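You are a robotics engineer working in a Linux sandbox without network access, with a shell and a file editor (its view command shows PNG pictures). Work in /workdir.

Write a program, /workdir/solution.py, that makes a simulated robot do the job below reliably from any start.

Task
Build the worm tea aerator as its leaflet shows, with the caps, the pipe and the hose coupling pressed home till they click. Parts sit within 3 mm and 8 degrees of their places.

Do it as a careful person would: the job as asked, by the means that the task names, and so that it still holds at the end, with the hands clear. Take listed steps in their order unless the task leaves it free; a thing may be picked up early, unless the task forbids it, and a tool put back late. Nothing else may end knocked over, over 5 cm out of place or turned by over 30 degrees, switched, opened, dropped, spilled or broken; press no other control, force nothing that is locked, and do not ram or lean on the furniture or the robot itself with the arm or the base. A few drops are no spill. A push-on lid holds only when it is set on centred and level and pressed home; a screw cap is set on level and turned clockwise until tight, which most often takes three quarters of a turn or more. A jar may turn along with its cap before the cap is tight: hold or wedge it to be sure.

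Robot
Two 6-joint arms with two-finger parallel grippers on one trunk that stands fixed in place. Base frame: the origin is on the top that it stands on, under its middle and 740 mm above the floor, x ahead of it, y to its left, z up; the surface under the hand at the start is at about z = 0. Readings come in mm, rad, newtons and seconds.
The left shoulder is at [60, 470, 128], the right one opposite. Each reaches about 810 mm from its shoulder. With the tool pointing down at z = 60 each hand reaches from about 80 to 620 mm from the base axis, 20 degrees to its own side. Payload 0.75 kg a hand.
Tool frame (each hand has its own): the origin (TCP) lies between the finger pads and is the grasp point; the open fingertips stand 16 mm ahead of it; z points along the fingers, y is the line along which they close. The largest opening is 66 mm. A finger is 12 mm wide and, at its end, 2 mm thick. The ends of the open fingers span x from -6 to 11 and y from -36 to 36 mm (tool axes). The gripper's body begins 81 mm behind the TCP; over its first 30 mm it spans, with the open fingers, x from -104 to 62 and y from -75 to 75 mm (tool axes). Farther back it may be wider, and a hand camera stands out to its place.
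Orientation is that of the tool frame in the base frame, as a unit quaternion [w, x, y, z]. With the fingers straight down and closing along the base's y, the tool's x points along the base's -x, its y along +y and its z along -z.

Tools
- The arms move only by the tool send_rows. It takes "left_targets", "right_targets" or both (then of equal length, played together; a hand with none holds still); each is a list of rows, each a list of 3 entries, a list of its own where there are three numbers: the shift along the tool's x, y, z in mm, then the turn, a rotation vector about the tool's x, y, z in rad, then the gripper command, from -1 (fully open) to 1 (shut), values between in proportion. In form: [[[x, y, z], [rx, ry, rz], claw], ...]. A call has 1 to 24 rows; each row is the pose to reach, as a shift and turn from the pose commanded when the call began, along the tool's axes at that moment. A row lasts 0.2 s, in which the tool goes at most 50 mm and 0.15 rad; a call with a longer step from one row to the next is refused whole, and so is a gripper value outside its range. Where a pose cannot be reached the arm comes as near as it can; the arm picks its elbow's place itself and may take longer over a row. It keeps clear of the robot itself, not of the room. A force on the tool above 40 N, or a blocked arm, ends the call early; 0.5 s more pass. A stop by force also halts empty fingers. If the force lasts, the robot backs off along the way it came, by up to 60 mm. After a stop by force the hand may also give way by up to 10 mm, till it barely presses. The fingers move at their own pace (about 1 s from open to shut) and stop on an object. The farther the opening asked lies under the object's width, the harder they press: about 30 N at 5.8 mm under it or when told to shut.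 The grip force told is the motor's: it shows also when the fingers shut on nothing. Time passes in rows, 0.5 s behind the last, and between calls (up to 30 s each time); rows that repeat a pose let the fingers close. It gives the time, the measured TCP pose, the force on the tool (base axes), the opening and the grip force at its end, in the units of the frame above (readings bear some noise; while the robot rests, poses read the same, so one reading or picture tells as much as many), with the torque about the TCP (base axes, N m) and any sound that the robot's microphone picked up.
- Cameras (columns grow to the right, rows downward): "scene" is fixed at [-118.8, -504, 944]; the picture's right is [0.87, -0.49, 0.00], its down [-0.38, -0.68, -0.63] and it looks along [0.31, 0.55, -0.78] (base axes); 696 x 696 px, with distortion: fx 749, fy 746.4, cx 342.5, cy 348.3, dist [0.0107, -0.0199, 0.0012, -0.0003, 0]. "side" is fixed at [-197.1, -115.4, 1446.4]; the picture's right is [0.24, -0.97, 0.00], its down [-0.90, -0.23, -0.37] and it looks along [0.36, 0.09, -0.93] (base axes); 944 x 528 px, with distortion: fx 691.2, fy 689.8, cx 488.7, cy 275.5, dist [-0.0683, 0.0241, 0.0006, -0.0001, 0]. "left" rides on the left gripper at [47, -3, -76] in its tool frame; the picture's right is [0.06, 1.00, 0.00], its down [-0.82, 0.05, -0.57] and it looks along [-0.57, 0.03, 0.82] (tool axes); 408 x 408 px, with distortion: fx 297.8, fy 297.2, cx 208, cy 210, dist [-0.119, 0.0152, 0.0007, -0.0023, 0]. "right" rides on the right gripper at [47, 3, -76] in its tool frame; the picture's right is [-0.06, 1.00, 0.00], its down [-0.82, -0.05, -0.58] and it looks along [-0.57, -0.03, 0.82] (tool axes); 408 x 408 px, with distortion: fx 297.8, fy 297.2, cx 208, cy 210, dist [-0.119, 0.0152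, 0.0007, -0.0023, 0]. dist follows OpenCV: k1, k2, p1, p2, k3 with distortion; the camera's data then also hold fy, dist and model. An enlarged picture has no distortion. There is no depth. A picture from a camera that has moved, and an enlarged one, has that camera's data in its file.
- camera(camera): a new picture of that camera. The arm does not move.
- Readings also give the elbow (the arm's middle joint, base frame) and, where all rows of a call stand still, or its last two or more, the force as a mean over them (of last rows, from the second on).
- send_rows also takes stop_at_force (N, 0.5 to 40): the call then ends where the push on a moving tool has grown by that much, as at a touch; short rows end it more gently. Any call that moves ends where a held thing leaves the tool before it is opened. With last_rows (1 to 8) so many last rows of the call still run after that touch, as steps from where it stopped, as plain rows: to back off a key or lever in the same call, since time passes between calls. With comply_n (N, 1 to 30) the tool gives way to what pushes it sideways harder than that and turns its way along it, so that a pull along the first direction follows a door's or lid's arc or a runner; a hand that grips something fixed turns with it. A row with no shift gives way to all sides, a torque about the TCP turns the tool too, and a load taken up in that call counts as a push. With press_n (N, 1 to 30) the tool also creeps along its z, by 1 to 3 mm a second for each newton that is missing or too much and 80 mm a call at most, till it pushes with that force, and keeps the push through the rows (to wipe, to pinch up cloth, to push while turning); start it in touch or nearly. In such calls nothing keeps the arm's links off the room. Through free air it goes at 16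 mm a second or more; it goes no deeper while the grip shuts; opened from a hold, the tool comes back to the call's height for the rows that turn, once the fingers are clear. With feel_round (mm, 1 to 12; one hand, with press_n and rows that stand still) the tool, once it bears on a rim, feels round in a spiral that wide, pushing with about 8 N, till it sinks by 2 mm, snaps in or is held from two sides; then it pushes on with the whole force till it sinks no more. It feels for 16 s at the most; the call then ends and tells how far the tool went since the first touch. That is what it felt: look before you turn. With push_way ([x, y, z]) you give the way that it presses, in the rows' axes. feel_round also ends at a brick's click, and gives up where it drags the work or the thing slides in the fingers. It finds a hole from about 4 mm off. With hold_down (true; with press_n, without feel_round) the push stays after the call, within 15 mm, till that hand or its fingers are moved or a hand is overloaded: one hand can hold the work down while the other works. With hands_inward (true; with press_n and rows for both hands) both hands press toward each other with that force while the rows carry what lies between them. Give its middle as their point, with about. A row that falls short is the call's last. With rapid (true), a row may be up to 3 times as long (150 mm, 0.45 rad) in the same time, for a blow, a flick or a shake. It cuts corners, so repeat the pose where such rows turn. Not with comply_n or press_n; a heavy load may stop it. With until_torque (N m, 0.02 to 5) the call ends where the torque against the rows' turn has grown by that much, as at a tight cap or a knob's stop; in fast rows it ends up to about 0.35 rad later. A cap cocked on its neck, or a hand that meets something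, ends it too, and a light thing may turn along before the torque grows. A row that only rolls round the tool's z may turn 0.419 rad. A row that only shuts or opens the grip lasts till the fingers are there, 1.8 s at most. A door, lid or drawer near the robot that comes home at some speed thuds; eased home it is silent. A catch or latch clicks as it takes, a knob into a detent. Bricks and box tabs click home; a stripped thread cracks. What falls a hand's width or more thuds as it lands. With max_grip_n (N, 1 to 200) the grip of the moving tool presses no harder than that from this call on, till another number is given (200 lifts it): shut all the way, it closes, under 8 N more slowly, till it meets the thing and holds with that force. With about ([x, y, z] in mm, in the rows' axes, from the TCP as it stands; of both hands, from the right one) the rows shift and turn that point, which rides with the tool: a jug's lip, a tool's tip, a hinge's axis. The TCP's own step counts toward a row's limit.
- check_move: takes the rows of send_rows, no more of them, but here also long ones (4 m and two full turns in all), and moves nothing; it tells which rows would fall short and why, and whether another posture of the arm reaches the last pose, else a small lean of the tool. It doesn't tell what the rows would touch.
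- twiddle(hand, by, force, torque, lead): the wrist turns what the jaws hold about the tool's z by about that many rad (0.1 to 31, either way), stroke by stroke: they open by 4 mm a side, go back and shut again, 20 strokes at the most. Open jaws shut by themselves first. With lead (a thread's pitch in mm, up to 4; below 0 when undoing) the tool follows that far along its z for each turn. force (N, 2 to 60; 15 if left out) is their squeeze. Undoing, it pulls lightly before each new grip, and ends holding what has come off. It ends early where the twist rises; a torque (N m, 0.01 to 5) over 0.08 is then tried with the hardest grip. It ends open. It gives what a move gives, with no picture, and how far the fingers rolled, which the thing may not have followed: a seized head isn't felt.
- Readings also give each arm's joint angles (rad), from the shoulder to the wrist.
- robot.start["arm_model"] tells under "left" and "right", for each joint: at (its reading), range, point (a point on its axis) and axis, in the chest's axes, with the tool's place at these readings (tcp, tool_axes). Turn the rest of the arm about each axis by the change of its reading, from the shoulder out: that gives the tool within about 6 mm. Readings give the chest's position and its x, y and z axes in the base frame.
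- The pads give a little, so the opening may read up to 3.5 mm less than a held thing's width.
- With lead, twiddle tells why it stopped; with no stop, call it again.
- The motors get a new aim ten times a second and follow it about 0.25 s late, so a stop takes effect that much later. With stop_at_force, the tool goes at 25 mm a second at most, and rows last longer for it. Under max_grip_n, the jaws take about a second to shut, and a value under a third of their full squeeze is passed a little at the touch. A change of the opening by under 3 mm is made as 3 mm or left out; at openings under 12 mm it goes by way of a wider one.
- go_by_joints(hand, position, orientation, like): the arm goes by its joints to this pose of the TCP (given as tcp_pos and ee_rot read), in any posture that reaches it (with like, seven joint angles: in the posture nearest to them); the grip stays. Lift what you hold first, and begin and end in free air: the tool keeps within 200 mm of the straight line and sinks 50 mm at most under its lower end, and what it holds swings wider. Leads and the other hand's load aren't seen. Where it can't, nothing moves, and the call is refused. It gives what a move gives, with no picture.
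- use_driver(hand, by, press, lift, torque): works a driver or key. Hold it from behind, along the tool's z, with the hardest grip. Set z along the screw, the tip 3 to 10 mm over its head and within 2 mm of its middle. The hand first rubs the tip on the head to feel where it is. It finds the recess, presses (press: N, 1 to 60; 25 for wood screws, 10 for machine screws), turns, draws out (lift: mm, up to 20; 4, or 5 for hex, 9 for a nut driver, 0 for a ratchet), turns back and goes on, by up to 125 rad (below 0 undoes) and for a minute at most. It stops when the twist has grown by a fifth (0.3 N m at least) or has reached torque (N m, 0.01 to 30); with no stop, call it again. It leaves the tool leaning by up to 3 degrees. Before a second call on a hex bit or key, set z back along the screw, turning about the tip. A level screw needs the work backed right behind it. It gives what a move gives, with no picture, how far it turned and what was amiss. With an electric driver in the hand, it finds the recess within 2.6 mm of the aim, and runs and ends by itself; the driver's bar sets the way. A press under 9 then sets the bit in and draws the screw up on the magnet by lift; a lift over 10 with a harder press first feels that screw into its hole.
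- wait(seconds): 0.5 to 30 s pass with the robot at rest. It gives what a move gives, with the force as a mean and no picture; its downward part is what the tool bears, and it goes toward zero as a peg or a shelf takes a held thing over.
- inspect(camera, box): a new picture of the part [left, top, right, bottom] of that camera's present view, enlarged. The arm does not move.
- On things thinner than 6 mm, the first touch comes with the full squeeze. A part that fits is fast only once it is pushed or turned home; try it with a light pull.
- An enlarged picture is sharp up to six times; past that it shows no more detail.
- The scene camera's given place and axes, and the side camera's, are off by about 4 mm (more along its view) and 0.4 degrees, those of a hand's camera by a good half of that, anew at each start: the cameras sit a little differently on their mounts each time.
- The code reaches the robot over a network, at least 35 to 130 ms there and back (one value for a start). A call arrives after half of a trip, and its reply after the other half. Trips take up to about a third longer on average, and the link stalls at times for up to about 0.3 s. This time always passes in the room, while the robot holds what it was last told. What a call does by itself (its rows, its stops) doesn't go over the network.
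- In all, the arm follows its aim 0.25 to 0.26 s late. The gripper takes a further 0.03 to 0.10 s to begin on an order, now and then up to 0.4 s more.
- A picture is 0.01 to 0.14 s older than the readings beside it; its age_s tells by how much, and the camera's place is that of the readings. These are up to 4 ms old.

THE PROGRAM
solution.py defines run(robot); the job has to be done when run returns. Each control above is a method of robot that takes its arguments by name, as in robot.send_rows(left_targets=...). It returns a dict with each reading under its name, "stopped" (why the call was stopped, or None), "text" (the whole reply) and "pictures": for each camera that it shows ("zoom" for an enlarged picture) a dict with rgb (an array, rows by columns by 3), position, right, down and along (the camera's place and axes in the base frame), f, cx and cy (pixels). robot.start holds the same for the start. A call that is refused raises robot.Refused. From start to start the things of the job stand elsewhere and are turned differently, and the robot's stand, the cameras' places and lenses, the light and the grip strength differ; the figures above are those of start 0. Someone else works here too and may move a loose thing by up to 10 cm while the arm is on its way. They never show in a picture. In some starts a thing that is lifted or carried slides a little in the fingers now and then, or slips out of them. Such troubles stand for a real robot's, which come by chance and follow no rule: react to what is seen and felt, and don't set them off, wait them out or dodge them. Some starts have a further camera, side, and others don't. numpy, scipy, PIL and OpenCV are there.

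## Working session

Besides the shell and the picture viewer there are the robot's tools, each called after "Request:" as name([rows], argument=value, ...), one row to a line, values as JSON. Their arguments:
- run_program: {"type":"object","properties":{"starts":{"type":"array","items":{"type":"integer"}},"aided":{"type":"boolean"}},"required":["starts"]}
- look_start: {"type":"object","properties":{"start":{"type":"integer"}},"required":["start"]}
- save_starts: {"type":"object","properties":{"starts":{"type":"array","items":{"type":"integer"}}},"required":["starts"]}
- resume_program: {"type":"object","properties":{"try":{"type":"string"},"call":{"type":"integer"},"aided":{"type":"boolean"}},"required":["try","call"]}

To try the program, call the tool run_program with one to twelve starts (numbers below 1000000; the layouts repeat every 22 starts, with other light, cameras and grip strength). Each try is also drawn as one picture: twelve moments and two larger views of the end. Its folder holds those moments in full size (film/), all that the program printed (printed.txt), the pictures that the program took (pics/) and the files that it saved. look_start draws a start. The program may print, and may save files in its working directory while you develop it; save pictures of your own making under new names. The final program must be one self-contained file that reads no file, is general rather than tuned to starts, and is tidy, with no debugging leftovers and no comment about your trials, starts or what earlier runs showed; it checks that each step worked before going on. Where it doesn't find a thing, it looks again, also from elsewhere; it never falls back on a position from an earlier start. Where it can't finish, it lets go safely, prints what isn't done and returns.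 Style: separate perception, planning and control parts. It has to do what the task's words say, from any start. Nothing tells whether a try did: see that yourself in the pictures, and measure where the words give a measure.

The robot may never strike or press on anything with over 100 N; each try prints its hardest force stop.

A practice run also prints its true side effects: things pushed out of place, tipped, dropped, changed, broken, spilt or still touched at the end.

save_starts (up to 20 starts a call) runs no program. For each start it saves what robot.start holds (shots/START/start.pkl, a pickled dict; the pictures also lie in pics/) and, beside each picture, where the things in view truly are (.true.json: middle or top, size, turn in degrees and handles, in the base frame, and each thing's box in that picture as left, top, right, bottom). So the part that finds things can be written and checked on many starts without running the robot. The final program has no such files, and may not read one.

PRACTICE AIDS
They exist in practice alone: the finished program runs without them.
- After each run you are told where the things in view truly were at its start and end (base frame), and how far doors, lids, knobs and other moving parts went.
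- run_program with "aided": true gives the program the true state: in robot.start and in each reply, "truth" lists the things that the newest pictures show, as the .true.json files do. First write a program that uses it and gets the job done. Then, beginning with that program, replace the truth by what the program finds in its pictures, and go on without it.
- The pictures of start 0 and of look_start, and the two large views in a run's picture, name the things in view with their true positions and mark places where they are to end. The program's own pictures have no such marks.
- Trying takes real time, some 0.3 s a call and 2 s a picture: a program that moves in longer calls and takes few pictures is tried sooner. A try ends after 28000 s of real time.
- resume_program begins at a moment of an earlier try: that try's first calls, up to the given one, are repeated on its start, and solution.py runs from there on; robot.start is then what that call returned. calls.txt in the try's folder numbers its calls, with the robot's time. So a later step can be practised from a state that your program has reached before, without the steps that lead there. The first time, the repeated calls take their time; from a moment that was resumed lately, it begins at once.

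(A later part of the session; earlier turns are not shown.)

```bash
cd /workdir && cat src/g_calibrate.py src/h_route.py src/i_furniture.py src/j_spot.py
```

```text
from f_arm import *  # DEV


def firmness(place, tilt, axes=np.eye(3)):
    """6 x 6 weight of a nudge from standard deviations in mm and rad along the given axes."""
    weight = np.zeros((6, 6))
    weight[:3, :3] = axes @ np.diag(np.broadcast_to(place, 3) ** -2.0) @ axes.T
    weight[3:, 3:] = axes @ np.diag(np.broadcast_to(tilt, 3) ** -2.0) @ axes.T
    return weight


def measure_mount(arm, views):
    """Where the camera sits on the hand, from the outline of the open fingers."""
    for view in views:
        view.frame, view.covered = arm.told_mount, np.zeros_like(view.covered)
    fit = Fit(views, FingerEdges(WIDE_OPEN), np.eye(4), spans=(25, 18, 12, 8, 5, 3, 2, 2),
              belief=(np.eye(4), firmness(2.5, 0.003)))
    if fit.score > 0.6:
        arm.mount_error = inverse(fit.frame)
    for view in views:
        arm.place_view(view)
    return fit.score


def search_base(view, shape):
    """The base's pose anywhere before the robot: four posts on a square, bare or with parts on them."""
    colours = [view.paint(name) for name in set(shape.paints) & {'brass', 'blue', 'orange'}]
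    colour = cv2.GaussianBlur(np.max(colours, axis=0) * (1 - view.covered), (0, 0), 1.5)
    step = 2.0
    x, y = np.meshgrid(np.arange(40, 620, step), np.arange(-340, 340, step), indexing='ij')
    evidence = np.zeros(x.shape, np.float32)
    for z in np.linspace(DECK + 16, POST_TOP - 6, 6):
        points = np.stack([x, y, np.full(x.shape, z)], -1)
        evidence += sample(colour, view.pixels(points)) * view.shows(points) / 6
    evidence = np.clip(evidence - cv2.blur(evidence, (13, 13) if len(colours) == 1 else (25, 25)), 0, 0.45)
    evidence = cv2.GaussianBlur(cv2.dilate(evidence, np.ones((5, 5), np.uint8)), (0, 0), 1.5)
    best = (0, None)
    for heading in np.arange(0, 90, 3) * DEG:
        shifts = np.round(np.array(POSTS) @ turn(UP * heading).T / step).astype(int)
        total = sum(np.roll(evidence, (-dx, -dy), (0, 1)) for dx, dy, _ in shifts)
        cell = np.unravel_index(np.argmax(total), total.shape)
        if total[cell] > best[0]:
            best = (total[cell], pose(turn(UP * heading), (x[cell], y[cell], 0)))
    if best[1] is None:
        return None
    fits = [fit_base(view, shape, best[1] @ pose(turn(UP * k * math.pi / 2)), reach=6) for k in range(4)]
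    return max(filter(None, fits), key=lambda fit: fit.score, default=None)


def fit_base(view, shape, guess, reach=40):
    fit = Fit([view], shape, slide(view, shape, guess, reach), spans=(10, 8, 6, 4, 2.5, 2, 2))
    return fit if fit.score > 0.5 and fit.count > 60 else None


class Sighting:
    """A fitted pose, tied to the joint readings at which it was seen; of a round part only the place counts."""

    def __init__(self, view, fit, whole=False):
        self.arm, self.read_q = view.arm, view.read_q
        self.in_camera = inverse(fit.seen_from) @ fit.frame
        doubt = np.linalg.inv(fit.weight / 4 + 1e-4 * np.eye(6)) + np.diag([0.3 ** 2] * 3 + [0.0015 ** 2] * 3)
        self.weight = np.linalg.inv(doubt)
        if not whole:
            sight = fit.frame[:3, 3] - view.eye
            self.weight = np.zeros((6, 6))
            self.weight[:3, :3] = np.linalg.inv(doubt[:3, :3] + np.outer(sight, sight) * 0.015 ** 2)

    def frame(self, errors=None):
        return self.arm.camera_pose(self.read_q, errors) @ self.in_camera


JOINT_DOUBT = np.array([0.8, 0.5, 0.5, 1.8, 1.8, 1.8, 0.03, 0.03, 0.15]) * DEG


def calibrate(arms, marks):
    """Set the arms' errors to agree with all sightings of the marks: (pose, its doubt, sightings). Returns their poses."""
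    spread = np.concatenate([JOINT_DOUBT] * len(arms) + [doubt for _, doubt, _ in marks])
    scaled, first = np.zeros(len(spread)), 9 * len(arms)
    for robust in (False, True, True, True, True):
        values, normal, pull = scaled * spread, np.eye(len(spread)), -scaled
        for index, (frame, _, sightings) in enumerate(marks):
            of_mark = slice(first + 6 * index, first + 6 * index + 6)
            for sighting in sightings:
                of_arm = slice(9 * arms.index(sighting.arm), 9 * arms.index(sighting.arm) + 9)
                seen = sighting.frame(values[of_arm])
                miss = difference(seen, nudged(frame, values[of_mark]))
                slopes = np.zeros((6, len(spread)))
                slopes[:, of_mark] = np.eye(6)
                slopes[:, of_arm] = np.array([difference(seen, sighting.frame(values[of_arm] + 1e-5 * e))
                                              for e in np.eye(9)]).T / 1e-5
                slopes *= spread
                weight = sighting.weight / (1 + robust * (miss @ sighting.weight @ miss) / 9)
                normal, pull = normal + slopes.T @ weight @ slopes, pull + slopes.T @ weight @ miss
        scaled = scaled + np.linalg.solve(normal, pull)
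    values = scaled * spread
    for index, arm in enumerate(arms):
        arm.errors = values[9 * index:9 * index + 9]
    return [nudged(frame, step) for (frame, _, _), step in zip(marks, values[first:].reshape(-1, 6))]
from g_calibrate import *  # DEV

# ======================================================================================
# Planning: ways through free air
# ======================================================================================


def link_balls(kinematics, q):
    """Centres of balls along the upper arm and the forearm."""
    points = kinematics.chain(q)[1]
    return np.r_[np.linspace(points[1], points[2], 7)[3:], np.linspace(points[2], points[3], 8)[1:]]


LINK_RADII = np.array([35, 35, 38, 45, 40, 35, 35, 35, 38, 38, 38], float)


def room_along(arm, postures, balls, blocks):
    """Room around the arm and the balls that ride on its tool, for each posture."""
    hand = placed([arm.kinematics.tool(q) for q in postures], balls)
    links = np.array([link_balls(arm.kinematics, q) for q in postures])
    return np.minimum(clearance(hand, balls[:, 3], blocks), clearance(links, LINK_RADII, blocks))


def sweep(arm, a, b):
    """About how far the hand travels between two postures."""
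    reach = norm((arm.kinematics.tool(a)[:3, 3] + arm.kinematics.tool(b)[:3, 3]) / 2 - arm.kinematics.shoulder)
    return norm((b - a) * [reach + 40, reach, 420, 220, 220, 130])


def route(arm, goal, balls, blocks, margin=14.0):
    """Postures to pass on a clear way to the goal, lowest way first; None if there is no such way."""
    start, kinematics = arm.q, arm.kinematics
    ends = room_along(arm, [start, goal], balls, blocks)
    known = {}

    def clear(a, b):
        key = a.tobytes() + b.tobytes()
        if key not in known:
            postures = np.linspace(a, b, int(sweep(arm, a, b) / 14) + 2)
            needed = [min(margin, ends[0] - 1.5 + 0.1 * sweep(arm, start, q), ends[1] - 1.5 + 0.1 * sweep(arm, q, goal))
                      for q in postures]
            known[key] = np.all(room_along(arm, postures, balls, blocks) >= needed)
        return known[key]

    heights = sorted(itertools.product((0, 35, 70, 120, 180, 260), repeat=2), key=sum)
    for detour in (False, True):
        for first, second in heights:
            way = [start, kinematics.raised(start, first) if first else start,
                   kinematics.raised(goal, second) if second else goal, goal]
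            if detour:
                middle = (way[1] + way[2]) / 2
                way.insert(2, np.r_[middle[0], -0.6, 1.7, middle[3:]])
            legs = [(a, b) for a, b in zip(way, way[1:]) if a is not b]
            if all(clear(a, b) for a, b in sorted(legs, key=lambda leg: sweep(arm, *leg))):
                return [b for _, b in legs]
    return None


def viewing_pose(arm, point, distance, heading, lean, off_axis=0.0):
    """Tool pose from which the camera sees the point, `off_axis` toward the picture's free upper half."""
    axes = tool_axes(heading, lean)
    sight = arm.mount[:3, :3] @ [0, -math.sin(off_axis), math.cos(off_axis)]
    return pose(axes, point - axes @ (arm.mount[:3, 3] + distance * sight))


def bearing(arm, point):
    way = np.asarray(point)[:2] - arm.kinematics.shoulder[:2]
    return math.atan2(way[1], way[0])


def polar(arm, reach, degrees, height, lean):
    """A tool pose given by its reach and bearing from the arm's shoulder, mirrored for the right arm."""
    heading = degrees * DEG * np.sign(arm.kinematics.shoulder[1])
    return pose(tool_axes(heading, lean * DEG), arm.kinematics.shoulder * [1, 1, 0] + reach * level(heading) + UP * height)


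def parked(arm):
    return polar(arm, 220, 0, 270, -10)
from h_route import *  # DEV

# ======================================================================================
# Perception: what stands on the bench besides the parts
# ======================================================================================

BOARD_TOP = 9.0


class Slab:
    """A flat box with its origin in the middle of its underside; fits like a Shape."""
    paints = ['wood']

    def __init__(self, half_x, half_y):
        self.half = np.array([half_x, half_y, 0.0])

    def edges(self, eye, spacing):
        found = []
        for out in (EX, EY, -EX, -EY):
            along = np.cross(UP, out)
            length = abs(along @ self.half) - 3
            foot = out * self.half + along * np.linspace(-length, length, min(int(length / spacing), 50) + 2)[:, None]
            facing = (eye - out * self.half) @ out > 0.15 * eye[2]
            for z, outline in ((0, True), (BOARD_TOP, False)) if facing else ((BOARD_TOP, True),):
                found.append(np.c_[foot + UP * z, np.tile(np.r_[along, out, outline], (len(foot), 1))])
        found = np.concatenate(found)
        return found[:, :3], found[:, 3:6], found[:, 6:9], found[:, 9] > 0, np.zeros(len(found), int)


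def pegs(*rows):
    return [(x, y, 'wood', [(0, BOARD_TOP), (r, BOARD_TOP), (r, BOARD_TOP + h), (0, BOARD_TOP + h)])
            for x, ys, r, h in rows for y in ys]


BOARD = Slab(99.5, 119.5)
HOLDER, HOLDER_TOP = np.array([60.0, -75.0, 0.0]), 40.0
SMALL_PEGS = Shape(*pegs(*[(x, (-93, -31, 31, 93), 4.5, h) for x, h in ((-65, 6), (0, 6), (66, 14))]))
LARGE_PEGS = Shape(*pegs((-50, (-80, 0, 80), 6.5, 9), (50, (60,), 6.5, 9)),
                   (*HOLDER[:2], 'wood', np.array(ring(9.15, 13.6, HOLDER_TOP - BOARD_TOP)) + [0, BOARD_TOP]))
LEAFLET_SLOPE, LEAFLET_SLANT = 54 * DEG, 300.0


def columns(shape, frame):
    """An obstacle for each solid of an upright shape."""
    return [column(*carry(frame, (x, y, 0))[:2], *profile.max(0), foot=profile[:, 1].min()) for x, y, profile in shape.solids]


class Board:
    """One of the two wooden trays that the kit came on."""

    def __init__(self, frame, pegs):
        self.frame, self.pegs = frame, pegs

    def covers(self, point, border=0.0):
        return np.all(np.abs(carry(inverse(self.frame), point)[:2]) < BOARD.half[:2] + border)

    def slab(self):
        return Block(self.frame @ pose(None, UP * (BOARD_TOP - 20) / 2), (*BOARD.half[:2], (BOARD_TOP + 20) / 2))

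    def refit(self, view):
        fit = Fit([view], BOARD, self.frame, spans=(7 * view.scale(self.frame[:3, 3]) ** 0.5, 5, 3, 2),
                  belief=(self.frame, firmness([3, 3, 0.3], [0.001, 0.001, 0.01])))
        if fit.count > 25 and fit.score > 0.4:
            self.frame = levelled(fit.frame)


def levelled(frame):
    return pose(turn(UP * math.atan2(frame[1, 0], frame[0, 0])), frame[:3, 3] * [1, 1, 0])


class Grid:
    """A grid over the bench, as seen from above."""

    def __init__(self, step=2.0, x=(40, 680), y=(-680, 680)):
        self.step = step
        self.x, self.y = np.meshgrid(np.arange(*x, step), np.arange(*y, step), indexing='ij')

    def points(self, z):
        return np.stack([self.x, self.y, np.full(self.x.shape, float(z))], -1)

    def place(self, row, column):
        return np.array([self.x[0, 0] + row * self.step, self.y[0, 0] + column * self.step, 0.0])

    def mosaic(self, views, layer, z):
        """Mean of a picture layer over the views that show each cell, near and steep views counting most."""
        points, total, weight = self.points(z), 0.0, 1e-6
        for view in views:
            px = view.pixels(points)
            steep = ((view.eye[2] - z) / norm(points - view.eye, axis=-1)) ** 6
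            share = view.shows(points) * (sample(view.covered, px) < 0.5) * steep
            total, weight = total + share * sample(layer(view), px), weight + share
        return total / weight, weight > 0.03


def find_boards(views):
    """The boards, from board-sized patches of wood; their pegs tell which is which and how it is turned."""
    grid = Grid()
    wood = grid.mosaic(views, lambda view: view.paint('wood'), BOARD_TOP)[0] > 0.5
    wood = cv2.morphologyEx(wood.astype(np.uint8), cv2.MORPH_OPEN, np.ones((5, 5), np.uint8))
    boards = []
    for contour in cv2.findContours(wood, cv2.RETR_EXTERNAL, cv2.CHAIN_APPROX_SIMPLE)[0]:
        (column, row), sides, angle = cv2.minAreaRect(contour)
        middle = grid.place(row, column)
        if min(sides) * grid.step < 150 or max(sides) * grid.step > 290 or abs(middle[1]) > 540:
            continue
        near = sorted(views, key=lambda view: (not view.shows(middle), norm(view.eye - middle)))[:5]
        turned = [pose(turn(UP * (quarter - angle) * DEG), middle) for quarter in (0, 90)]
        frame = levelled(max((Fit(near, BOARD, guess, spans=(12, 8, 5, 2.5, 2),
                                  belief=(guess, firmness([10, 10, 1], [0.003, 0.003, 0.1]))) for guess in turned),
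                             key=lambda fit: fit.score).frame)
        options = [Board(frame @ pose(turn(UP * half)), pegs) for half in (0, math.pi) for pegs in (SMALL_PEGS, LARGE_PEGS)]
        boards.append(max(options, key=lambda board: peg_evidence(near, board)))
    return boards


def peg_evidence(views, board):
    """Mean strength of the colour steps along the pegs' edges, the taller pegs counting more."""
    matches = [m for m in (Edges(view, board.pegs, board.frame, 2.5, spacing=2.0) for view in views) if m.count]
    return sum(m.merit.sum() for m in matches) / (sum(m.count for m in matches) + 10)


def find_leaflets(views):
    """Frames at the middle of the leaflets' lower edges, where the bench's grey steps up to the paper's white."""
    grid = Grid(x=(300, 700))
    light, seen = grid.mosaic(views, lambda view: np.log(view.tone[..., 2] + 10), 3.0)
    plain = grid.mosaic(views, lambda view: view.paint('grey'), 3.0)[0] * seen
    light, plain = (cv2.blur(layer.astype(np.float32), (3, 4)) for layer in (light, plain))
    rise = np.roll(light, -3, 0) - np.roll(light, 4, 0)
    rise = np.clip(rise, -0.1, 0.2) * np.roll(plain, -3, 0) * np.roll(plain, 4, 0)
    rows, columns = np.indices(rise.shape)
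    span, found = int(410 / grid.step), []
    for _ in range(2):
        best = (0.045, None)
        for slope in np.arange(-0.25, 0.25, 0.006):
            slanted = sample(rise, np.stack([columns, rows + slope * (columns - rise.shape[1] / 2)], -1))
            total = cv2.blur(slanted, (span, 1), borderType=cv2.BORDER_CONSTANT)
            row, column = np.unravel_index(np.argmax(total), total.shape)
            if total[row, column] > best[0]:
                best = (total[row, column], (row + slope * (column - rise.shape[1] / 2), column, slope))
        if best[1]:
            row, column, slope = best[1]
            found.append(pose(turn(-UP * math.atan(slope)), grid.place(row, column)))
            rise[:, max(column - span // 2 - 10, 0):column + span // 2 + 10] = 0
    return found


def leaflet_block(frame):
    face = frame @ pose(turn(EY * (math.pi / 2 - LEAFLET_SLOPE))) @ pose(None, (30, 0, LEAFLET_SLANT / 2))
    return Block(face, (30, 245, LEAFLET_SLANT / 2), margin=4.0)


def find_pots(views):
    """Middles of the patches of earthenware that are too wide to be parts."""
    grid = Grid(step=3.0)
    clay = grid.mosaic(views, lambda view: np.maximum(view.paint('orange'), view.paint('red')), 40.0)[0] > 0.45
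    width, found = cv2.distanceTransform(clay.astype(np.uint8), cv2.DIST_L2, 3) * grid.step, []
    while width.max() > 22:
        row, column = np.unravel_index(np.argmax(width), width.shape)
        found.append(grid.place(row, column))
        cv2.circle(width, (int(column), int(row)), int(36 / grid.step), 0, -1)
    return found
from i_furniture import *  # DEV

# ======================================================================================
# Perception: finding a part in a picture
# ======================================================================================


def resting_axes(kind):
    """Ways in which a part may have come to rest: upright, propped up, lying and upside down."""
    propped = [unit(UP + 0.4 * level(k * math.pi / 3)) for k in range(6)]
    lying = [level(k * math.pi / 8) for k in range(8)]
    axes = [UP] + propped + lying
    return axes if kind.either_way else axes + [-axis for axis in axes]


def colour_layer(view, kind):
    if kind is COUPLING:
        return cv2.morphologyEx(view.paint('brass'), cv2.MORPH_CLOSE, np.ones((9, 9), np.uint8))
    if kind is GASKET:
        return view.paint('rubber')
    return view.paint('mesh' if kind is BASKET else kind.paint)


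def coarse(view, kind, scale):
    """The view at a size that suits the search for this kind."""
    return view.reduced((1.1 if kind is BASKET else 2.2) / scale)


def filled(mask):
    contours = cv2.findContours(mask.astype(np.uint8), cv2.RETR_EXTERNAL, cv2.CHAIN_APPROX_SIMPLE)[0]
    return cv2.drawContours(np.zeros(mask.shape, np.uint8), contours, -1, 1, -1)


class Patch:
    """The pixels of a kind's colour around one place, holes filled, and those that nothing hides."""

    def __init__(self, view, kind, pixel, radius, hidden):
        self.view, self.kind = view, kind
        near = cv2.circle(np.zeros(hidden.shape, np.uint8), (int(pixel[0]), int(pixel[1])), int(radius), 1, -1)
        self.open = near & ~hidden
        self.mask = filled(self.open & (colour_layer(view, kind) > 0.45)) & self.open
        count, labels, stats, middles = cv2.connectedComponentsWithStats(self.mask)
        self.middle = np.array(pixel, float)
        if count > 1:
            best = 1 + np.argmax(stats[1:, 4] / (1 + (norm(middles[1:] - pixel, axis=1) / radius * 3) ** 2))
            self.mask, self.middle = (labels == best).astype(np.uint8), middles[best]

    def outline(self, frame):
        return silhouette(self.view, self.kind.shape, frame) & self.open

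    def overlap(self, frame):
        outline = self.outline(frame)
        return cv2.countNonZero(outline & self.mask) / max(cv2.countNonZero(outline | self.mask), 1)

    def guess(self, axis, ground):
        """The part with this axis, resting at the given height, laid over the patch."""
        z, pixel = ground + self.kind.depth(axis), self.middle
        for _ in range(2):
            frame = axis_pose(self.view.at_height(pixel, z)[0], axis)
            moments = cv2.moments(self.outline(frame), True)
            if moments['m00']:
                pixel = pixel + self.middle - np.array([moments['m10'], moments['m01']]) / moments['m00']
        return axis_pose(self.view.at_height(pixel, z)[0], axis)


def refine(view, kind, frame, others, slack=4.0, tilt=0.3):
    """Fit a part from a guess that may be `slack` mm off."""
    first = float(np.clip(slack * view.scale(frame[:3, 3]), 4, 24))
    spans = [span for span in (first, 0.7 * first, 0.45 * first, 0.25 * first) if span > 3.2] + [3, 2]
    belief = (frame, firmness([2 * slack, 2 * slack, slack], tilt))
    return Fit([view], kind.shape, frame, spans, belief, others)


def identify(view, patch, ground, others, known=None, thorough=False):
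    """The pose that best explains a patch of the (coarse) view: its fit, with `overlap` and `merit` added."""
    kind = patch.kind

    def judged(guess):
        fit = refine(patch.view, kind, guess, others)
        if view is not patch.view:
            fit = refine(view, kind, fit.frame, others, slack=1.2, tilt=0.1)
        fit.overlap = patch.overlap(fit.frame)
        afloat = max(abs(fit.frame[2, 3] - kind.depth(fit.frame[:3, 2]) - ground) - 9, 0)
        fit.merit = fit.score + 0.5 * fit.overlap - 0.02 * afloat
        return fit

    fits = [] if known is None else [judged(known)]
    if fits and fits[0].score > 0.75 and fits[0].overlap > 0.8 and not thorough:
        return fits[0]
    guesses = [patch.guess(axis, ground) for axis in resting_axes(kind)]
    overlaps = np.array([patch.overlap(guess) + 0.1 * (abs(guess[2, 2]) > 0.99) for guess in guesses])
    if overlaps.max() < 0.5 and not fits:
        return None
    tried = []
    for index in np.argsort(-overlaps):
        if len(tried) < (10 if thorough else 6) and all(guesses[index][:3, 2] @ axis < 0.97 for axis in tried):
            fits.append(judged(guesses[index]))
            tried.append(guesses[index][:3, 2])
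    most = max(fit.count for fit in fits) + 1
    return max(fits, key=lambda fit: fit.merit - fit.score + (fit.support - 0.35 * fit.count) / most)


def seeds(view, kind, free, scale):
    """Pixels amid patches of the kind's colour that are about as large as the part, the best first."""
    size = kind.radius * scale
    mask = filled(free & (colour_layer(view, kind) > 0.45))
    width = cv2.distanceTransform(cv2.copyMakeBorder(mask, 1, 1, 1, 1, cv2.BORDER_CONSTANT), cv2.DIST_L2, 3)[1:-1, 1:-1]
    least = 0.5 * min(kind.radius, kind.half + 4) * scale
    wide = cv2.dilate((width > 1.9 * size).astype(np.uint8), np.ones((int(5 * size) | 1,) * 2, np.uint8))
    width, found = cv2.GaussianBlur(width * (1 - wide), (0, 0), 1.5), []
    while width.max() > least and len(found) < 8:
        row, column = np.unravel_index(np.argmax(width), width.shape)
        found.append(np.array([column, row]))
        cv2.circle(width, (int(column), int(row)), int(1.3 * size), 0, -1)
    return found
```

```bash
cd /workdir && cat src/k_scene.py
```

```text
from j_spot import *  # DEV

# ======================================================================================
# Perception: all that is known of the bench
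# ======================================================================================

SEARCH_ORDER = (BASKET, STONE, COUPLING, COLLAR, LID, CAP, GASKET)      # tall parts hide low ones
LEAST_MERIT = {BASKET: 0.85}
POT = Shape((0, 0, 'orange', [(0, 0), (28, 0), (38, 60), (0, 60)]))


def footprint(view, shape, frame):
    return cv2.dilate(silhouette(view, shape, frame), np.ones((5, 5), np.uint8)) > 0


def resized(mask, view):
    return cv2.resize(mask.astype(np.uint8), (view.width, view.height), interpolation=cv2.INTER_NEAREST) > 0


class Part:
    def __init__(self, kind, frame, sharpness=0.0):
        self.kind, self.sharpness = kind, sharpness
        self.frame = self.last_seen = frame
        self.sightings, self.failures = [], 0

    @property
    def frame(self):
        return self._frame

    @frame.setter
    def frame(self, frame):
        axis = frame[:3, 2]
        self._frame = axis_pose(frame[:3, 3], -axis if self.kind.either_way and axis[2] < 0 else axis)

    @property
    def middle(self):
        return self.frame[:3, 3]

    @property
    def axis(self):
        return self.frame[:3, 2]

    def blocks(self):
        if self.kind is LID:
            return [Block(self.frame @ pose(None, -7.5 * UP), (LID.radius, 2.5)), Block(self.frame, (LID.width / 2, LID.half))]
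        return [Block(self.frame, (self.kind.radius, self.kind.half))]


class Scene:
    def __init__(self):
        self.base = None
        self.boards, self.leaflets, self.pots = [], [], []
        self.loose = []
        self.built, self.base_shape = [], base_shape([])

    def set_built(self, seat, filled=True):
        self.built = [other for other in self.built if other is not seat] + [seat] * filled
        self.base_shape = base_shape(self.built)

    def parts(self, kind):
        return [part for part in self.loose if part.kind is kind]

    def forget(self, part):
        self.loose = [other for other in self.loose if other is not part]

    def furnish(self, views):
        self.boards, self.leaflets, self.pots = find_boards(views), find_leaflets(views), find_pots(views)

    def floors(self):
        """What parts can rest on, as obstacles."""
        return ([Block(pose(None, -100 * UP), (2000, 2000, 100)), column(*self.base[:2, 3], DECK_RADIUS, DECK)]
                + [board.slab() for board in self.boards])

    def things(self, without=None):
        """All other obstacles."""
        found = [column(0, 0, 55, 700)] + [column(60, y, r, top) for y in (-470, 470) for r, top in ((108, 22), (72, 165))]
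        found += [leaflet_block(leaflet) for leaflet in self.leaflets] + [column(*pot[:2], 44, 70) for pot in self.pots]
        for shape, frame in self.assembly() + [(board.pegs, board.frame) for board in self.boards]:
            found += columns(shape, frame)
        for part in self.loose:
            if part is not without:
                found += part.blocks()
        return found

    def resting(self, part):
        """The part's pose put right by what it must rest on: level if nearly so, and touching table, board or deck."""
        axis = part.axis
        if abs(axis[2]) > math.cos(6 * DEG):
            axis = UP * np.sign(axis[2])
        elif abs(axis[2]) < math.sin(4 * DEG):
            axis = unit(axis * [1, 1, 0])
        lowest = part.middle[2] - part.kind.depth(axis)
        floors = [DECK] if self.ground(part.middle) == DECK else (
            [BOARD_TOP] * any(board.covers(part.middle, 4) for board in self.boards)
            + [0.0] * (not any(board.covers(part.middle, -part.kind.size) for board in self.boards)))
        rise = min((floor - lowest for floor in floors), key=abs)
        return axis_pose(part.middle + UP * np.clip(rise, -4, 12), axis)

    def ground(self, point):
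        """Height of what lies under a point; halfway on a board's edge."""
        if norm((point - self.base[:3, 3])[:2]) < DECK_RADIUS:
            return DECK
        return sum(BOARD_TOP / 2 * board.covers(point, border) for board in self.boards for border in (-12, 12))

    def on_bench(self, points):
        """Could a loose part lie at these points?"""
        x, y = points[..., 0], points[..., 1]
        free = (x > -60) & (x < 640) & (np.abs(y) < 640) & (np.hypot(x, y) > 62) & (np.hypot(x - 60, np.abs(y) - 470) > 100)
        for leaflet in self.leaflets:
            local = carry(inverse(leaflet), points)
            free &= (local[..., 0] < 12) | (np.abs(local[..., 1]) > 245)
        for pot in self.pots:
            free &= np.hypot(x - pot[0], y - pot[1]) > 42
        return free

    def assembly(self):
        """Shape and pose of the base with what is built on it."""
        return [(self.base_shape, self.base)]

    def neighbours(self, point, without=None):
        """Shapes and poses that may hide a part at the point."""
        shapes = [(part.kind.shape, part.frame) for part in self.loose
                  if part is not without and norm((part.middle - point)[:2]) < 3 * part.kind.size + 30]
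        shapes += [(board.pegs, board.frame) for board in self.boards if board.covers(point, 30)]
        return shapes + [item for item in self.assembly() if norm((item[1][:3, 3] - point)[:2]) < 150]

    def observe(self, view, kinds=SEARCH_ORDER, thorough=False):
        """Bring the loose parts of these kinds up to date with a picture; returns those that it shows."""
        grid = np.stack(np.meshgrid(np.arange(4, view.width, 8), np.arange(4, view.height, 8)), -1)
        spots = view.at_height(grid, 12.0).reshape(*grid.shape[:2], 3)
        near = self.on_bench(spots) & (norm(spots - view.eye, axis=-1) < 1.35 * view.eye[2] + 40)
        middle = spots[len(spots) // 2, spots.shape[1] // 2]
        hidden = view.covered > 0.5
        for shape, frame in self.assembly() + [(POT, pose(None, pot)) for pot in self.pots]:
            hidden |= footprint(view, shape, frame)
        seen = []
        for kind in SEARCH_ORDER:
            small = coarse(view, kind, view.scale(middle))
            if kind in kinds:
                for pixel in seeds(small, kind, resized(near, small) & ~resized(hidden, small), small.scale(middle)):
                    part = self.spot(view, small, kind, pixel, resized(hidden, small), seen, thorough)
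                    if part:
                        seen.append(part)
                        hidden |= footprint(view, kind.shape, part.last_seen)
            for part in [part for part in self.parts(kind) if part not in seen]:
                if self.is_gone(small, part, resized(hidden, small)):
                    self.forget(part)
                else:
                    hidden |= footprint(view, kind.shape, part.frame)
        return seen

    def spot(self, view, small, kind, pixel, hidden, seen, thorough):
        """The part, known or new, at a pixel of the coarse view; or None."""
        if hidden[pixel[1], pixel[0]]:
            return None
        point = small.at_height(pixel, 5 + kind.half)[0]
        same = [part for part in self.parts(kind) if part not in seen]
        known = min(same, key=lambda part: norm(part.middle - point), default=None)
        if known and norm((known.middle - point)[:2]) > kind.size + 6:
            known = None
        patch = Patch(small, kind, pixel, (2 if kind is COUPLING else 1.6) * kind.size * small.scale(point), hidden)
        fit = identify(view, patch, self.ground(point), self.neighbours(point, known), known and known.frame, thorough)
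        if not fit:
            return None
        whole = silhouette(small, kind.shape, fit.frame)
        shown = (whole & ~hidden).sum() / max(whole.sum(), 1) * view.shows(kind.corners(fit.frame)).mean()
        mark(view, kind.name, fit.frame, fit.score, fit.overlap, fit.merit, shown)  # DEV
        if fit.merit < LEAST_MERIT.get(kind, 0.9) or shown < 0.6 or not self.on_bench(fit.frame[:3, 3]):
            return None
        sharpness = view.scale(point) ** 0.5 * shown ** 2 * fit.merit ** 2
        part = known or Part(kind, fit.frame)
        if sharpness > 0.8 * part.sharpness or norm(part.middle - fit.frame[:3, 3]) > 12:
            part.frame, part.sharpness = fit.frame, sharpness
        part.last_seen = fit.frame
        part.sightings.append(Sighting(view, fit))
        if not known:
            self.loose.append(part)
        return part

    def is_gone(self, view, part, hidden):
        """Does the picture show the part's place bare?"""
        whole = silhouette(view, part.kind.shape, part.frame) > 0
        shown = whole & ~hidden
        if not view.shows(part.middle, 12) or shown.sum() <= 0.6 * whole.sum():
            return False
        return colour_layer(view, part.kind)[shown].mean() < 0.15

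    def follow(self, view, part, slack=4.0):
        """Is the part still where it was, to `slack` mm? Its pose is then taken from this picture."""
        fit = refine(view, part.kind, part.frame, self.neighbours(part.middle, part), slack, tilt=0.08)
        mark(view, part.kind.name, fit.frame, fit.score, fit.count)  # DEV
        note('   follow', fit.score, fit.outline_score, fit.count, fit.frame[:3, 3] - part.middle)  # DEV
        if max(fit.score, fit.outline_score - 0.05) < 0.45 or fit.count < 25:
            return False
        part.frame, part.sharpness = fit.frame, view.scale(part.middle) ** 0.5 * 1.5
        return True

    def refit_base(self, view, without=None, doubt=6.0):
        """The base's pose as this picture has it; it is expected within about `doubt` mm of where it was."""
        shape = base_shape([seat for seat in self.built if seat is not without]) if without else self.base_shape
        first = float(np.clip(5 * view.scale(self.base[:3, 3] + UP * 70), 5, 20))
        belief = (self.base, firmness([doubt, doubt, 1.5], [0.006, 0.006, 0.008]))
        fit = Fit([view], shape, self.base, (first, first, 0.7 * first, 0.45 * first, 3, 2, 2), belief)
        mark(view, 'base', fit.frame, fit.score, fit.count, shape)  # DEV
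        note('   base', fit.score, fit.count, difference(fit.frame, self.base) * [1, 1, 1, 57, 57, 57])  # DEV
        if fit.score < 0.45 or fit.count < 40:
            raise Lost('the base is not where it was')
        self.base = levelled(fit.frame)
        return fit.frame

    def find_base(self, view):
        """Search a wide picture for the base, which may have been moved. Returns whether it shows."""
        fits = [fit_base(view, self.base_shape, self.base), search_base(view, self.base_shape)]
        fit = max(filter(None, fits), key=lambda fit: fit.score, default=None)
        if fit:
            options = [fit.frame @ pose(turn(UP * k * math.pi / 2)) for k in range(4)]
            scores = [Fit([view], self.base_shape, frame, (2,)).score - 0.03 * norm(difference(frame, self.base)[3:])
                      for frame in options]
            self.base = levelled(options[int(np.argmax(scores))])
        return fit is not None

    def find_pipe(self, views):
        """Look for the pipe in its holder."""
        for board in self.boards:
            if board.pegs is LARGE_PEGS and not self.parts(PIPE):
                frame = pose(None, carry(board.frame, HOLDER + UP * (BOARD_TOP + PIPE.half)))
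                fit = Fit(views, PIPE.shape, frame, (6, 4, 3, 2), (frame, firmness([4, 4, 1], 0.03)),
                          self.neighbours(frame[:3, 3]))
                note('   pipe', fit.score, fit.count, difference(fit.frame, frame) * [1, 1, 1, 57, 57, 57])  # DEV
                if fit.score > 0.25 or fit.count < 30:
                    self.loose.append(Part(PIPE, fit.frame))

    def calibrate(self, arms, base_sightings):
        """Correct the arms' readings by the base and by the parts, which stand on known heights."""
        parts = [part for part in self.loose if part.sightings]
        marks = [(self.base, [30, 30, 0.1, 0.001, 0.001, 0.3], base_sightings)]
        for part in parts:
            ground = self.ground(part.middle)
            if abs(part.axis[2]) > math.cos(8 * DEG) and ground in (0, BOARD_TOP):
                marks.append((pose(None, [*part.middle[:2], ground + part.kind.half]), [30, 30, 0.3, 0, 0, 0], part.sightings))
            else:
                marks.append((pose(None, part.middle), [30, 30, 8, 0, 0, 0], part.sightings))
        base, *frames = calibrate(arms, marks)
        self.base = levelled(base)
        for part, frame in zip(parts, frames):
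            part.frame = axis_pose(frame[:3, 3], part.axis)
```

```bash
cd /workdir && cat src/l_grasp.py
```

```text
from k_scene import *  # DEV

# ======================================================================================
# Planning: how to hold a part, take it and put it on
# ======================================================================================

PAD_MIDDLE = 2.0
FINGERTIPS = np.array([[6.5, 0, 15.7], [-2.0, 0, 15.7]])
THUMB = FINGERTIPS.mean(0)
LEANS = np.array([0, 10, 20, 30, 38, 45, 52, 59, -12, -24, -36]) * DEG
TURNING_LEANS = np.array([0, 20, 38, 45, 52, 70, 90, 110, 136, 141, -24, -38, -45, -70, -90, -110, -128, -134]) * DEG
HEADINGS = np.arange(-180, 180, 15) * DEG
STAND_OFF, LIFT, HOVER, RELEASE = 42.0, 38.0, 22.0, 9.0
# Ways to vary a grip: its extra cost, how deep and how high it takes the part, and the room that the open fingers leave.
GRIP_VARIANTS = ((0, 3, 0, 13), (0.1, 9, 0, 13), (0.5, 9, 1.5, 13), (0.9, 9, 0, 8), (1.3, 9, 3, 13), (1.5, 9, 1.5, 8))


def grip(kind, lean, depth, rise=0.0):
    """Tool pose in the part's frame: leaning against its axis, with the axis `depth` ahead of the TCP."""
    axes, pad = tool_axes(0, lean), np.array([PAD_MIDDLE, 0, depth])
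    tips = ((FINGERTIPS - pad) @ axes.T)[:, 2]
    height = np.clip(kind.grip_best, kind.grip_low + 1.5 - min(tips.min(), 0), kind.half - 1.5 - max(tips.max(), 0))
    return pose(axes, UP * (height + rise * np.sign(math.cos(lean))) - axes @ pad)


def lean_of(hold):
    return math.atan2(hold[0, 2], -hold[2, 2])


def lift_of(kind, frame):
    """The first move after the grip: the pipe is drawn out of its holder, all else goes straight up."""
    standing = kind is PIPE and abs(frame[2, 2]) > 0.9
    return frame[:3, 2] * np.sign(frame[2, 2]) * (LIFT + 20) if standing else UP * LIFT


def padded_hand(gap):
    """The hand's balls, with some room to spare around its body."""
    balls = hand_balls(gap)
    balls[:, 3] += np.clip(-balls[:, 2] / 25, 0, 3)
    return balls


def strain(arm, q):
    """How awkward a posture is: twisted, near a joint's end, near full stretch or near a singular place."""
    limits, wrist = arm.kinematics.limits, arm.kinematics.chain(q)[1][3] - arm.kinematics.shoulder
    spare = np.minimum(q - limits[:, 0], limits[:, 1] - q).min()
    return (0.35 * q[3] ** 2 + 0.08 * q[5] ** 2 + 2 * ramp(spare, 0.25, 0.06) + 1.5 * ramp(q[4], 0.6, 0.25)
            + 1.5 * ramp(norm(wrist), 570, 598) + 2 * ramp(norm(wrist[:2]), 130, 50))


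def cheapest(options, rest):
    """The best of (cost, option) once `rest` has added its share; it returns (extra cost, result) or None."""
    best = None
    for cost, option in sorted(options, key=lambda item: item[0]):
        if best and cost >= best.cost:
            break
        found = rest(option)
        if found and (not best or cost + found[0] < best.cost):
            best = found[1]
            best.cost = cost + found[0]
    return best


class Plan:
    """A tool pose to reach, with what goes with it."""

    def __init__(self, arm, tool, **details):
        self.arm, self.tool, self.cost = arm, tool, 0.0
        self.__dict__.update(details)


class Planner:
    """Chooses grasps and ways of putting down that the arm can reach without touching anything else."""

    def __init__(self, scene, arms):
        self.scene, self.arms = scene, arms

    def things(self, arm, without=None):
        """Obstacles for an arm: those of the scene and the other arm."""
        found = self.scene.things(without)
        for other in self.arms:
            if other is not arm:
                balls = np.c_[link_balls(other.kinematics, other.q), LINK_RADII]
                found += [Block(pose(None, ball[:3]), (ball[3], ball[3])) for ball in balls]
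                found.append(Block(other.tool @ pose(None, (-20, 0, -92)), (88, 78, 108)))
        return found

    def way(self, arm, tool, held=None):
        """Postures that lead to a tool pose, with a part in the hand or none."""
        goal = None if tool is None else arm.kinematics.posture(tool, margin=0.03, spare=3.0, bent=0.15)
        found = None if goal is None else route(arm, goal, self.load(arm, held), self.scene.floors() + self.things(arm))
        if found is None:
            raise Trouble('no clear way')
        return found

    def viewpoint(self, arm, point, distance=185.0, spare=25.0, held=None, avoid=()):
        """A clear tool pose with a slanting view of the point, from another side than the poses to `avoid`."""
        blocks, options = self.things(arm), []
        balls = self.load(arm, held)
        for extra, swerve, lean in itertools.product((0, 45, 100), np.arange(-180, 180, 30) * DEG, (-10, 5, 20, 35)):
            tool = viewing_pose(arm, point, distance + extra, bearing(arm, point) + swerve, lean * DEG, 0.4 if held else 0.18)
            q = arm.kinematics.posture(tool)
            if q is not None:
                again = sum(3 * ramp(norm(difference(tool, other)[3:]), 1.0, 0.3) for other in avoid)
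                options.append((strain(arm, q) + extra / 70 + ((lean - 8) / 25) ** 2 + again, (tool, q)))

        def rest_of(option):
            tool, q = option
            if room_along(arm, [q], balls, blocks + self.scene.floors())[0] < 16:
                return None
            eye = carry(tool, arm.mount[:3, 3])
            sight = point + unit(eye - point) * np.arange(spare + 12, norm(eye - point), 8)[:, None]
            return 2 * ramp(clearance(sight[None], np.zeros(len(sight)), blocks)[0], 12, 0), Plan(arm, tool)
        plan = cheapest(options, rest_of)
        return plan and plan.tool

    @staticmethod
    def load(arm, held):
        """The balls that ride on the tool."""
        if not held:
            return hand_balls(arm.gap)
        return np.r_[hand_balls(arm.gap), np.c_[carry(held.frame, held.kind.balls[:, :3]), held.kind.balls[:, 3]]]

    @staticmethod
    def postures(arm, tools):
        """Postures for tool poses, as far as each is in reach and near the one before."""
        found = []
        for tool in tools:
            q = arm.kinematics.posture(tool)
            if q is None or found and np.abs(q - found[-1]).max() > 0.8:
                break
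            found.append(q)
        return found

    def taking(self, arm, part, use, leans=LEANS, near=None):
        """The best grasp of a part. `use(grip)` plans what is done with it next; `near` is a posture to stay close to."""
        kind, rest = part.kind, self.scene.resting(part)
        floors, things = self.scene.floors(), self.things(arm, part)
        own = Part(kind, rest).blocks()
        toward = -UP if abs(rest[2, 2]) < 0.999 else level(bearing(arm, part.middle))
        options, uses = [], {}
        for side in (1, -1) if kind.either_way else (1,):
            for lean, heading in itertools.product(leans, HEADINGS):
                frame = framed(rest[:3, 3], side * rest[:3, 2], toward) @ pose(turn(UP * heading))
                tool = frame @ grip(kind, lean, 6.0)
                q = arm.kinematics.posture(tool) if tool[2, 2] < -0.5 and abs(tool[2, 1]) < 0.5 else None
                if q is not None:
                    cost = strain(arm, q) + 4 * tool[2, 1] ** 2 + (0 if near is None else min(sweep(arm, q, near) / 200, 0.7))
                    options.append((cost, (frame, lean)))

        def rest_of(option):
            frame, lean = option
            for extra, depth, rise, spare in GRIP_VARIANTS:
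                if depth < 6 and kind.grip_high - kind.grip_low < 30:
                    continue
                hold = grip(kind, lean, depth, rise)
                if (lean, depth) not in uses:
                    uses[lean, depth] = use(hold)
                if not uses[lean, depth]:
                    continue
                tool, opening = frame @ hold, min(kind.width + spare, WIDE_OPEN)
                back = unit(0.25 * UP - tool[:3, 2])
                way = self.postures(arm, [shifted(tool, back * d) for d in np.linspace(0, STAND_OFF, 5)])
                lifted = self.postures(arm, [tool, shifted(tool, lift_of(kind, frame))])
                if len(way) < 5 or len(lifted) < 2:
                    return None
                hand = padded_hand(opening)
                if room_along(arm, way[:1], hand, floors)[0] < 0.7 or room_along(arm, way, hand, own).min() < 0.5:
                    continue
                room = room_along(arm, way + lifted[1:], hand, things).min()
                if room > 1.5:
                    plan = Plan(arm, tool, part=part, grip=hold, rest=rest, opening=opening, back=back, lean=lean)
                    return extra + 1.5 * ramp(room, 8, 1.5) + uses[lean, depth].cost, plan
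            return None
        return cheapest(options, rest_of)

    def putting(self, arm, kind, hold, target, travel=0.0, presses=False, without=None, near=None, rating=None):
        """The best way to bring a part, held with the tool at `hold` in its frame, down onto a target pose.

        The part may be turned about the vertical, at the cost of `rating(pose)`. It slides `travel` mm from the first
        touch; where the hand cannot follow so far, it is let go `drop` mm early."""
        floors, things = self.scene.floors(), self.things(arm, without)
        above = max(travel + HOVER, (kind.depth(-target[:3, 2]) - (target[:3, :3] @ hold[:3, 3])[2]) + 28)
        heights = np.linspace(above, 0, int(above / 7) + 2)
        most = 0.0 if presses else max(travel - 22, 0.0)
        hand = padded_hand(min(kind.width + RELEASE, WIDE_OPEN))
        options = []
        for heading in HEADINGS + bearing(arm, target[:3, 3]):
            frame = pose(turn(UP * heading) @ target[:3, :3], target[:3, 3])
            tool = frame @ hold
            q = arm.kinematics.posture(shifted(tool, UP * above)) if tool[2, 2] < -0.48 else None
            if q is not None:
                give = np.abs(arm.yielding(q, carry(inverse(hold), kind.mouth), -UP * (30 if presses else 10)))
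                cost = strain(arm, q) + 12 * (give[3] + give[5]) + (0 if near is None else min(sweep(arm, q, near) / 100, 1.5))
                options.append((cost + (rating(frame) if rating else 0), tool))

        def rest_of(tool):
            way = self.postures(arm, [shifted(tool, UP * h) for h in heights])
            room = room_along(arm, way, hand, things)
            free = (room > 1.0) & (room_along(arm, way, hand, floors) > 0.7)
            count = int(np.argmin(np.r_[free, False]))
            if not count or heights[count - 1] > most:
                return None
            while count > 1 and room[count - 1] < 3 and heights[count - 2] <= most and heights[count - 1] > 0:
                count -= 1
            drop = heights[count - 1]
            return drop / 25 + ramp(room[:count].min(), 4, 1), Plan(arm, tool, drop=drop, above=above)
        return cheapest([option for option in options if option[0] < math.inf], rest_of)

    def seating(self, arm, seat, hold, without=None, near=None):
        """The best way onto a seat; grips that hide the part's mouth or tip it out of the picture cost more."""
        plan = self.putting(arm, seat.kind, hold, pose(None, carry(self.scene.base, seat.frame[:3, 3])),
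                            seat.travel, seat.clicks, without, near)
        if plan:
            plan.cost += 0.7 * ((lean_of(hold) - seat.kind.lean) / (30 * DEG)) ** 2
        return plan

    def free_spots(self, arm, kind, near, without=None):
        """Bare places of the bench with room around them and within easy reach, the handiest first."""
        points = Grid(20.0, (80, 480), (-540, 541)).points(0).reshape(-1, 3)
        blocks = self.things(arm, without) + self.scene.floors()[1:]
        room = clearance(points[:, None] + UP * 6, np.zeros(1), blocks, enough=kind.size + 70) - kind.size
        reach = norm((points - arm.kinematics.shoulder)[:, :2], axis=1)
        cost = 3 * ramp(room, 65, 12) ** 2 + ((reach - 370) / 150) ** 2 + norm((points - near)[:, :2], axis=1) / 400
        cost[(room < 12) | ~self.scene.on_bench(points)] = math.inf
        found = []
        while cost.min() < math.inf and len(found) < 3:
            found.append(points[np.argmin(cost)])
            cost[norm(points - found[-1], axis=1) < 70] = math.inf
        return found

    def shelving(self, arm, kind, hold, spots, without=None, near=None):
        """The best way to set a held part down: upright if the grip allows it, else lying so that it is easy to take."""
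        def handiness(frame):
            q = arm.kinematics.posture(framed(frame[:3, 3], frame[:3, 2], -UP) @ grip(kind, 55 * DEG, 6.0))
            return math.inf if q is None else 1.5 + strain(arm, q)
        lean = lean_of(hold)
        for spot in spots:
            if abs(lean) < 62 * DEG and kind is not PIPE:
                plan = self.putting(arm, kind, hold, pose(None, spot + UP * kind.half), without=without, near=near)
                if plan:
                    return plan
            if 28 * DEG < abs(lean) < 152 * DEG:
                lying = framed(spot + UP * kind.radius, EX, -UP * np.sign(lean))
                plan = self.putting(arm, kind, hold, lying, without=without, near=near, rating=handiness)
                if plan:
                    return plan
        return None

    def best_taking(self, parts, use, leans, near, arms):
        """The best grasp of any of the parts; those on the deck go first, and those that have given trouble last."""
        plans = [self.taking(arm, part, use(arm, part), leans, near) for part in parts for arm in arms or self.arms
                 if norm((part.middle - arm.kinematics.shoulder)[:2]) < 760]
        return min(filter(None, plans), default=None,
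                   key=lambda plan: plan.cost + plan.part.failures - 5 * (self.scene.ground(plan.part.middle) == DECK))

    def direct(self, parts, seat, near=None, arms=None):
        """The best grasp from which one of the parts can go straight onto the seat."""
        def use(arm, part):
            return lambda hold: self.seating(arm, seat, hold, part)
        return self.best_taking(parts, use, LEANS, near, arms)

    def staging(self, parts, near=None, arms=None):
        """The best grasp with which one of the parts can be set down elsewhere, more handily."""
        def use(arm, part):
            spots = self.free_spots(arm, part.kind, part.middle, part)
            return lambda hold: self.shelving(arm, part.kind, hold, spots, part)
        return self.best_taking(parts, use, TURNING_LEANS, near, arms)

    def thumbing(self, arm, point):
        """A tool pose with the fingertips bearing on the point from above."""
        options = []
        for lean, heading in itertools.product((0, 12, 24), HEADINGS):
            axes = tool_axes(heading, lean * DEG)
            tool = pose(axes, point - axes @ THUMB)
            q = arm.kinematics.posture(shifted(tool, UP * HOVER))
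            if q is not None and arm.kinematics.posture(tool) is not None:
                options.append((strain(arm, q) + lean / 40, (tool, q)))
        things = self.things(arm)
        return cheapest(options, lambda option: room_along(arm, [option[1]], hand_balls(0), things)[0] > 8
                        and (0, Plan(arm, option[0])))
```

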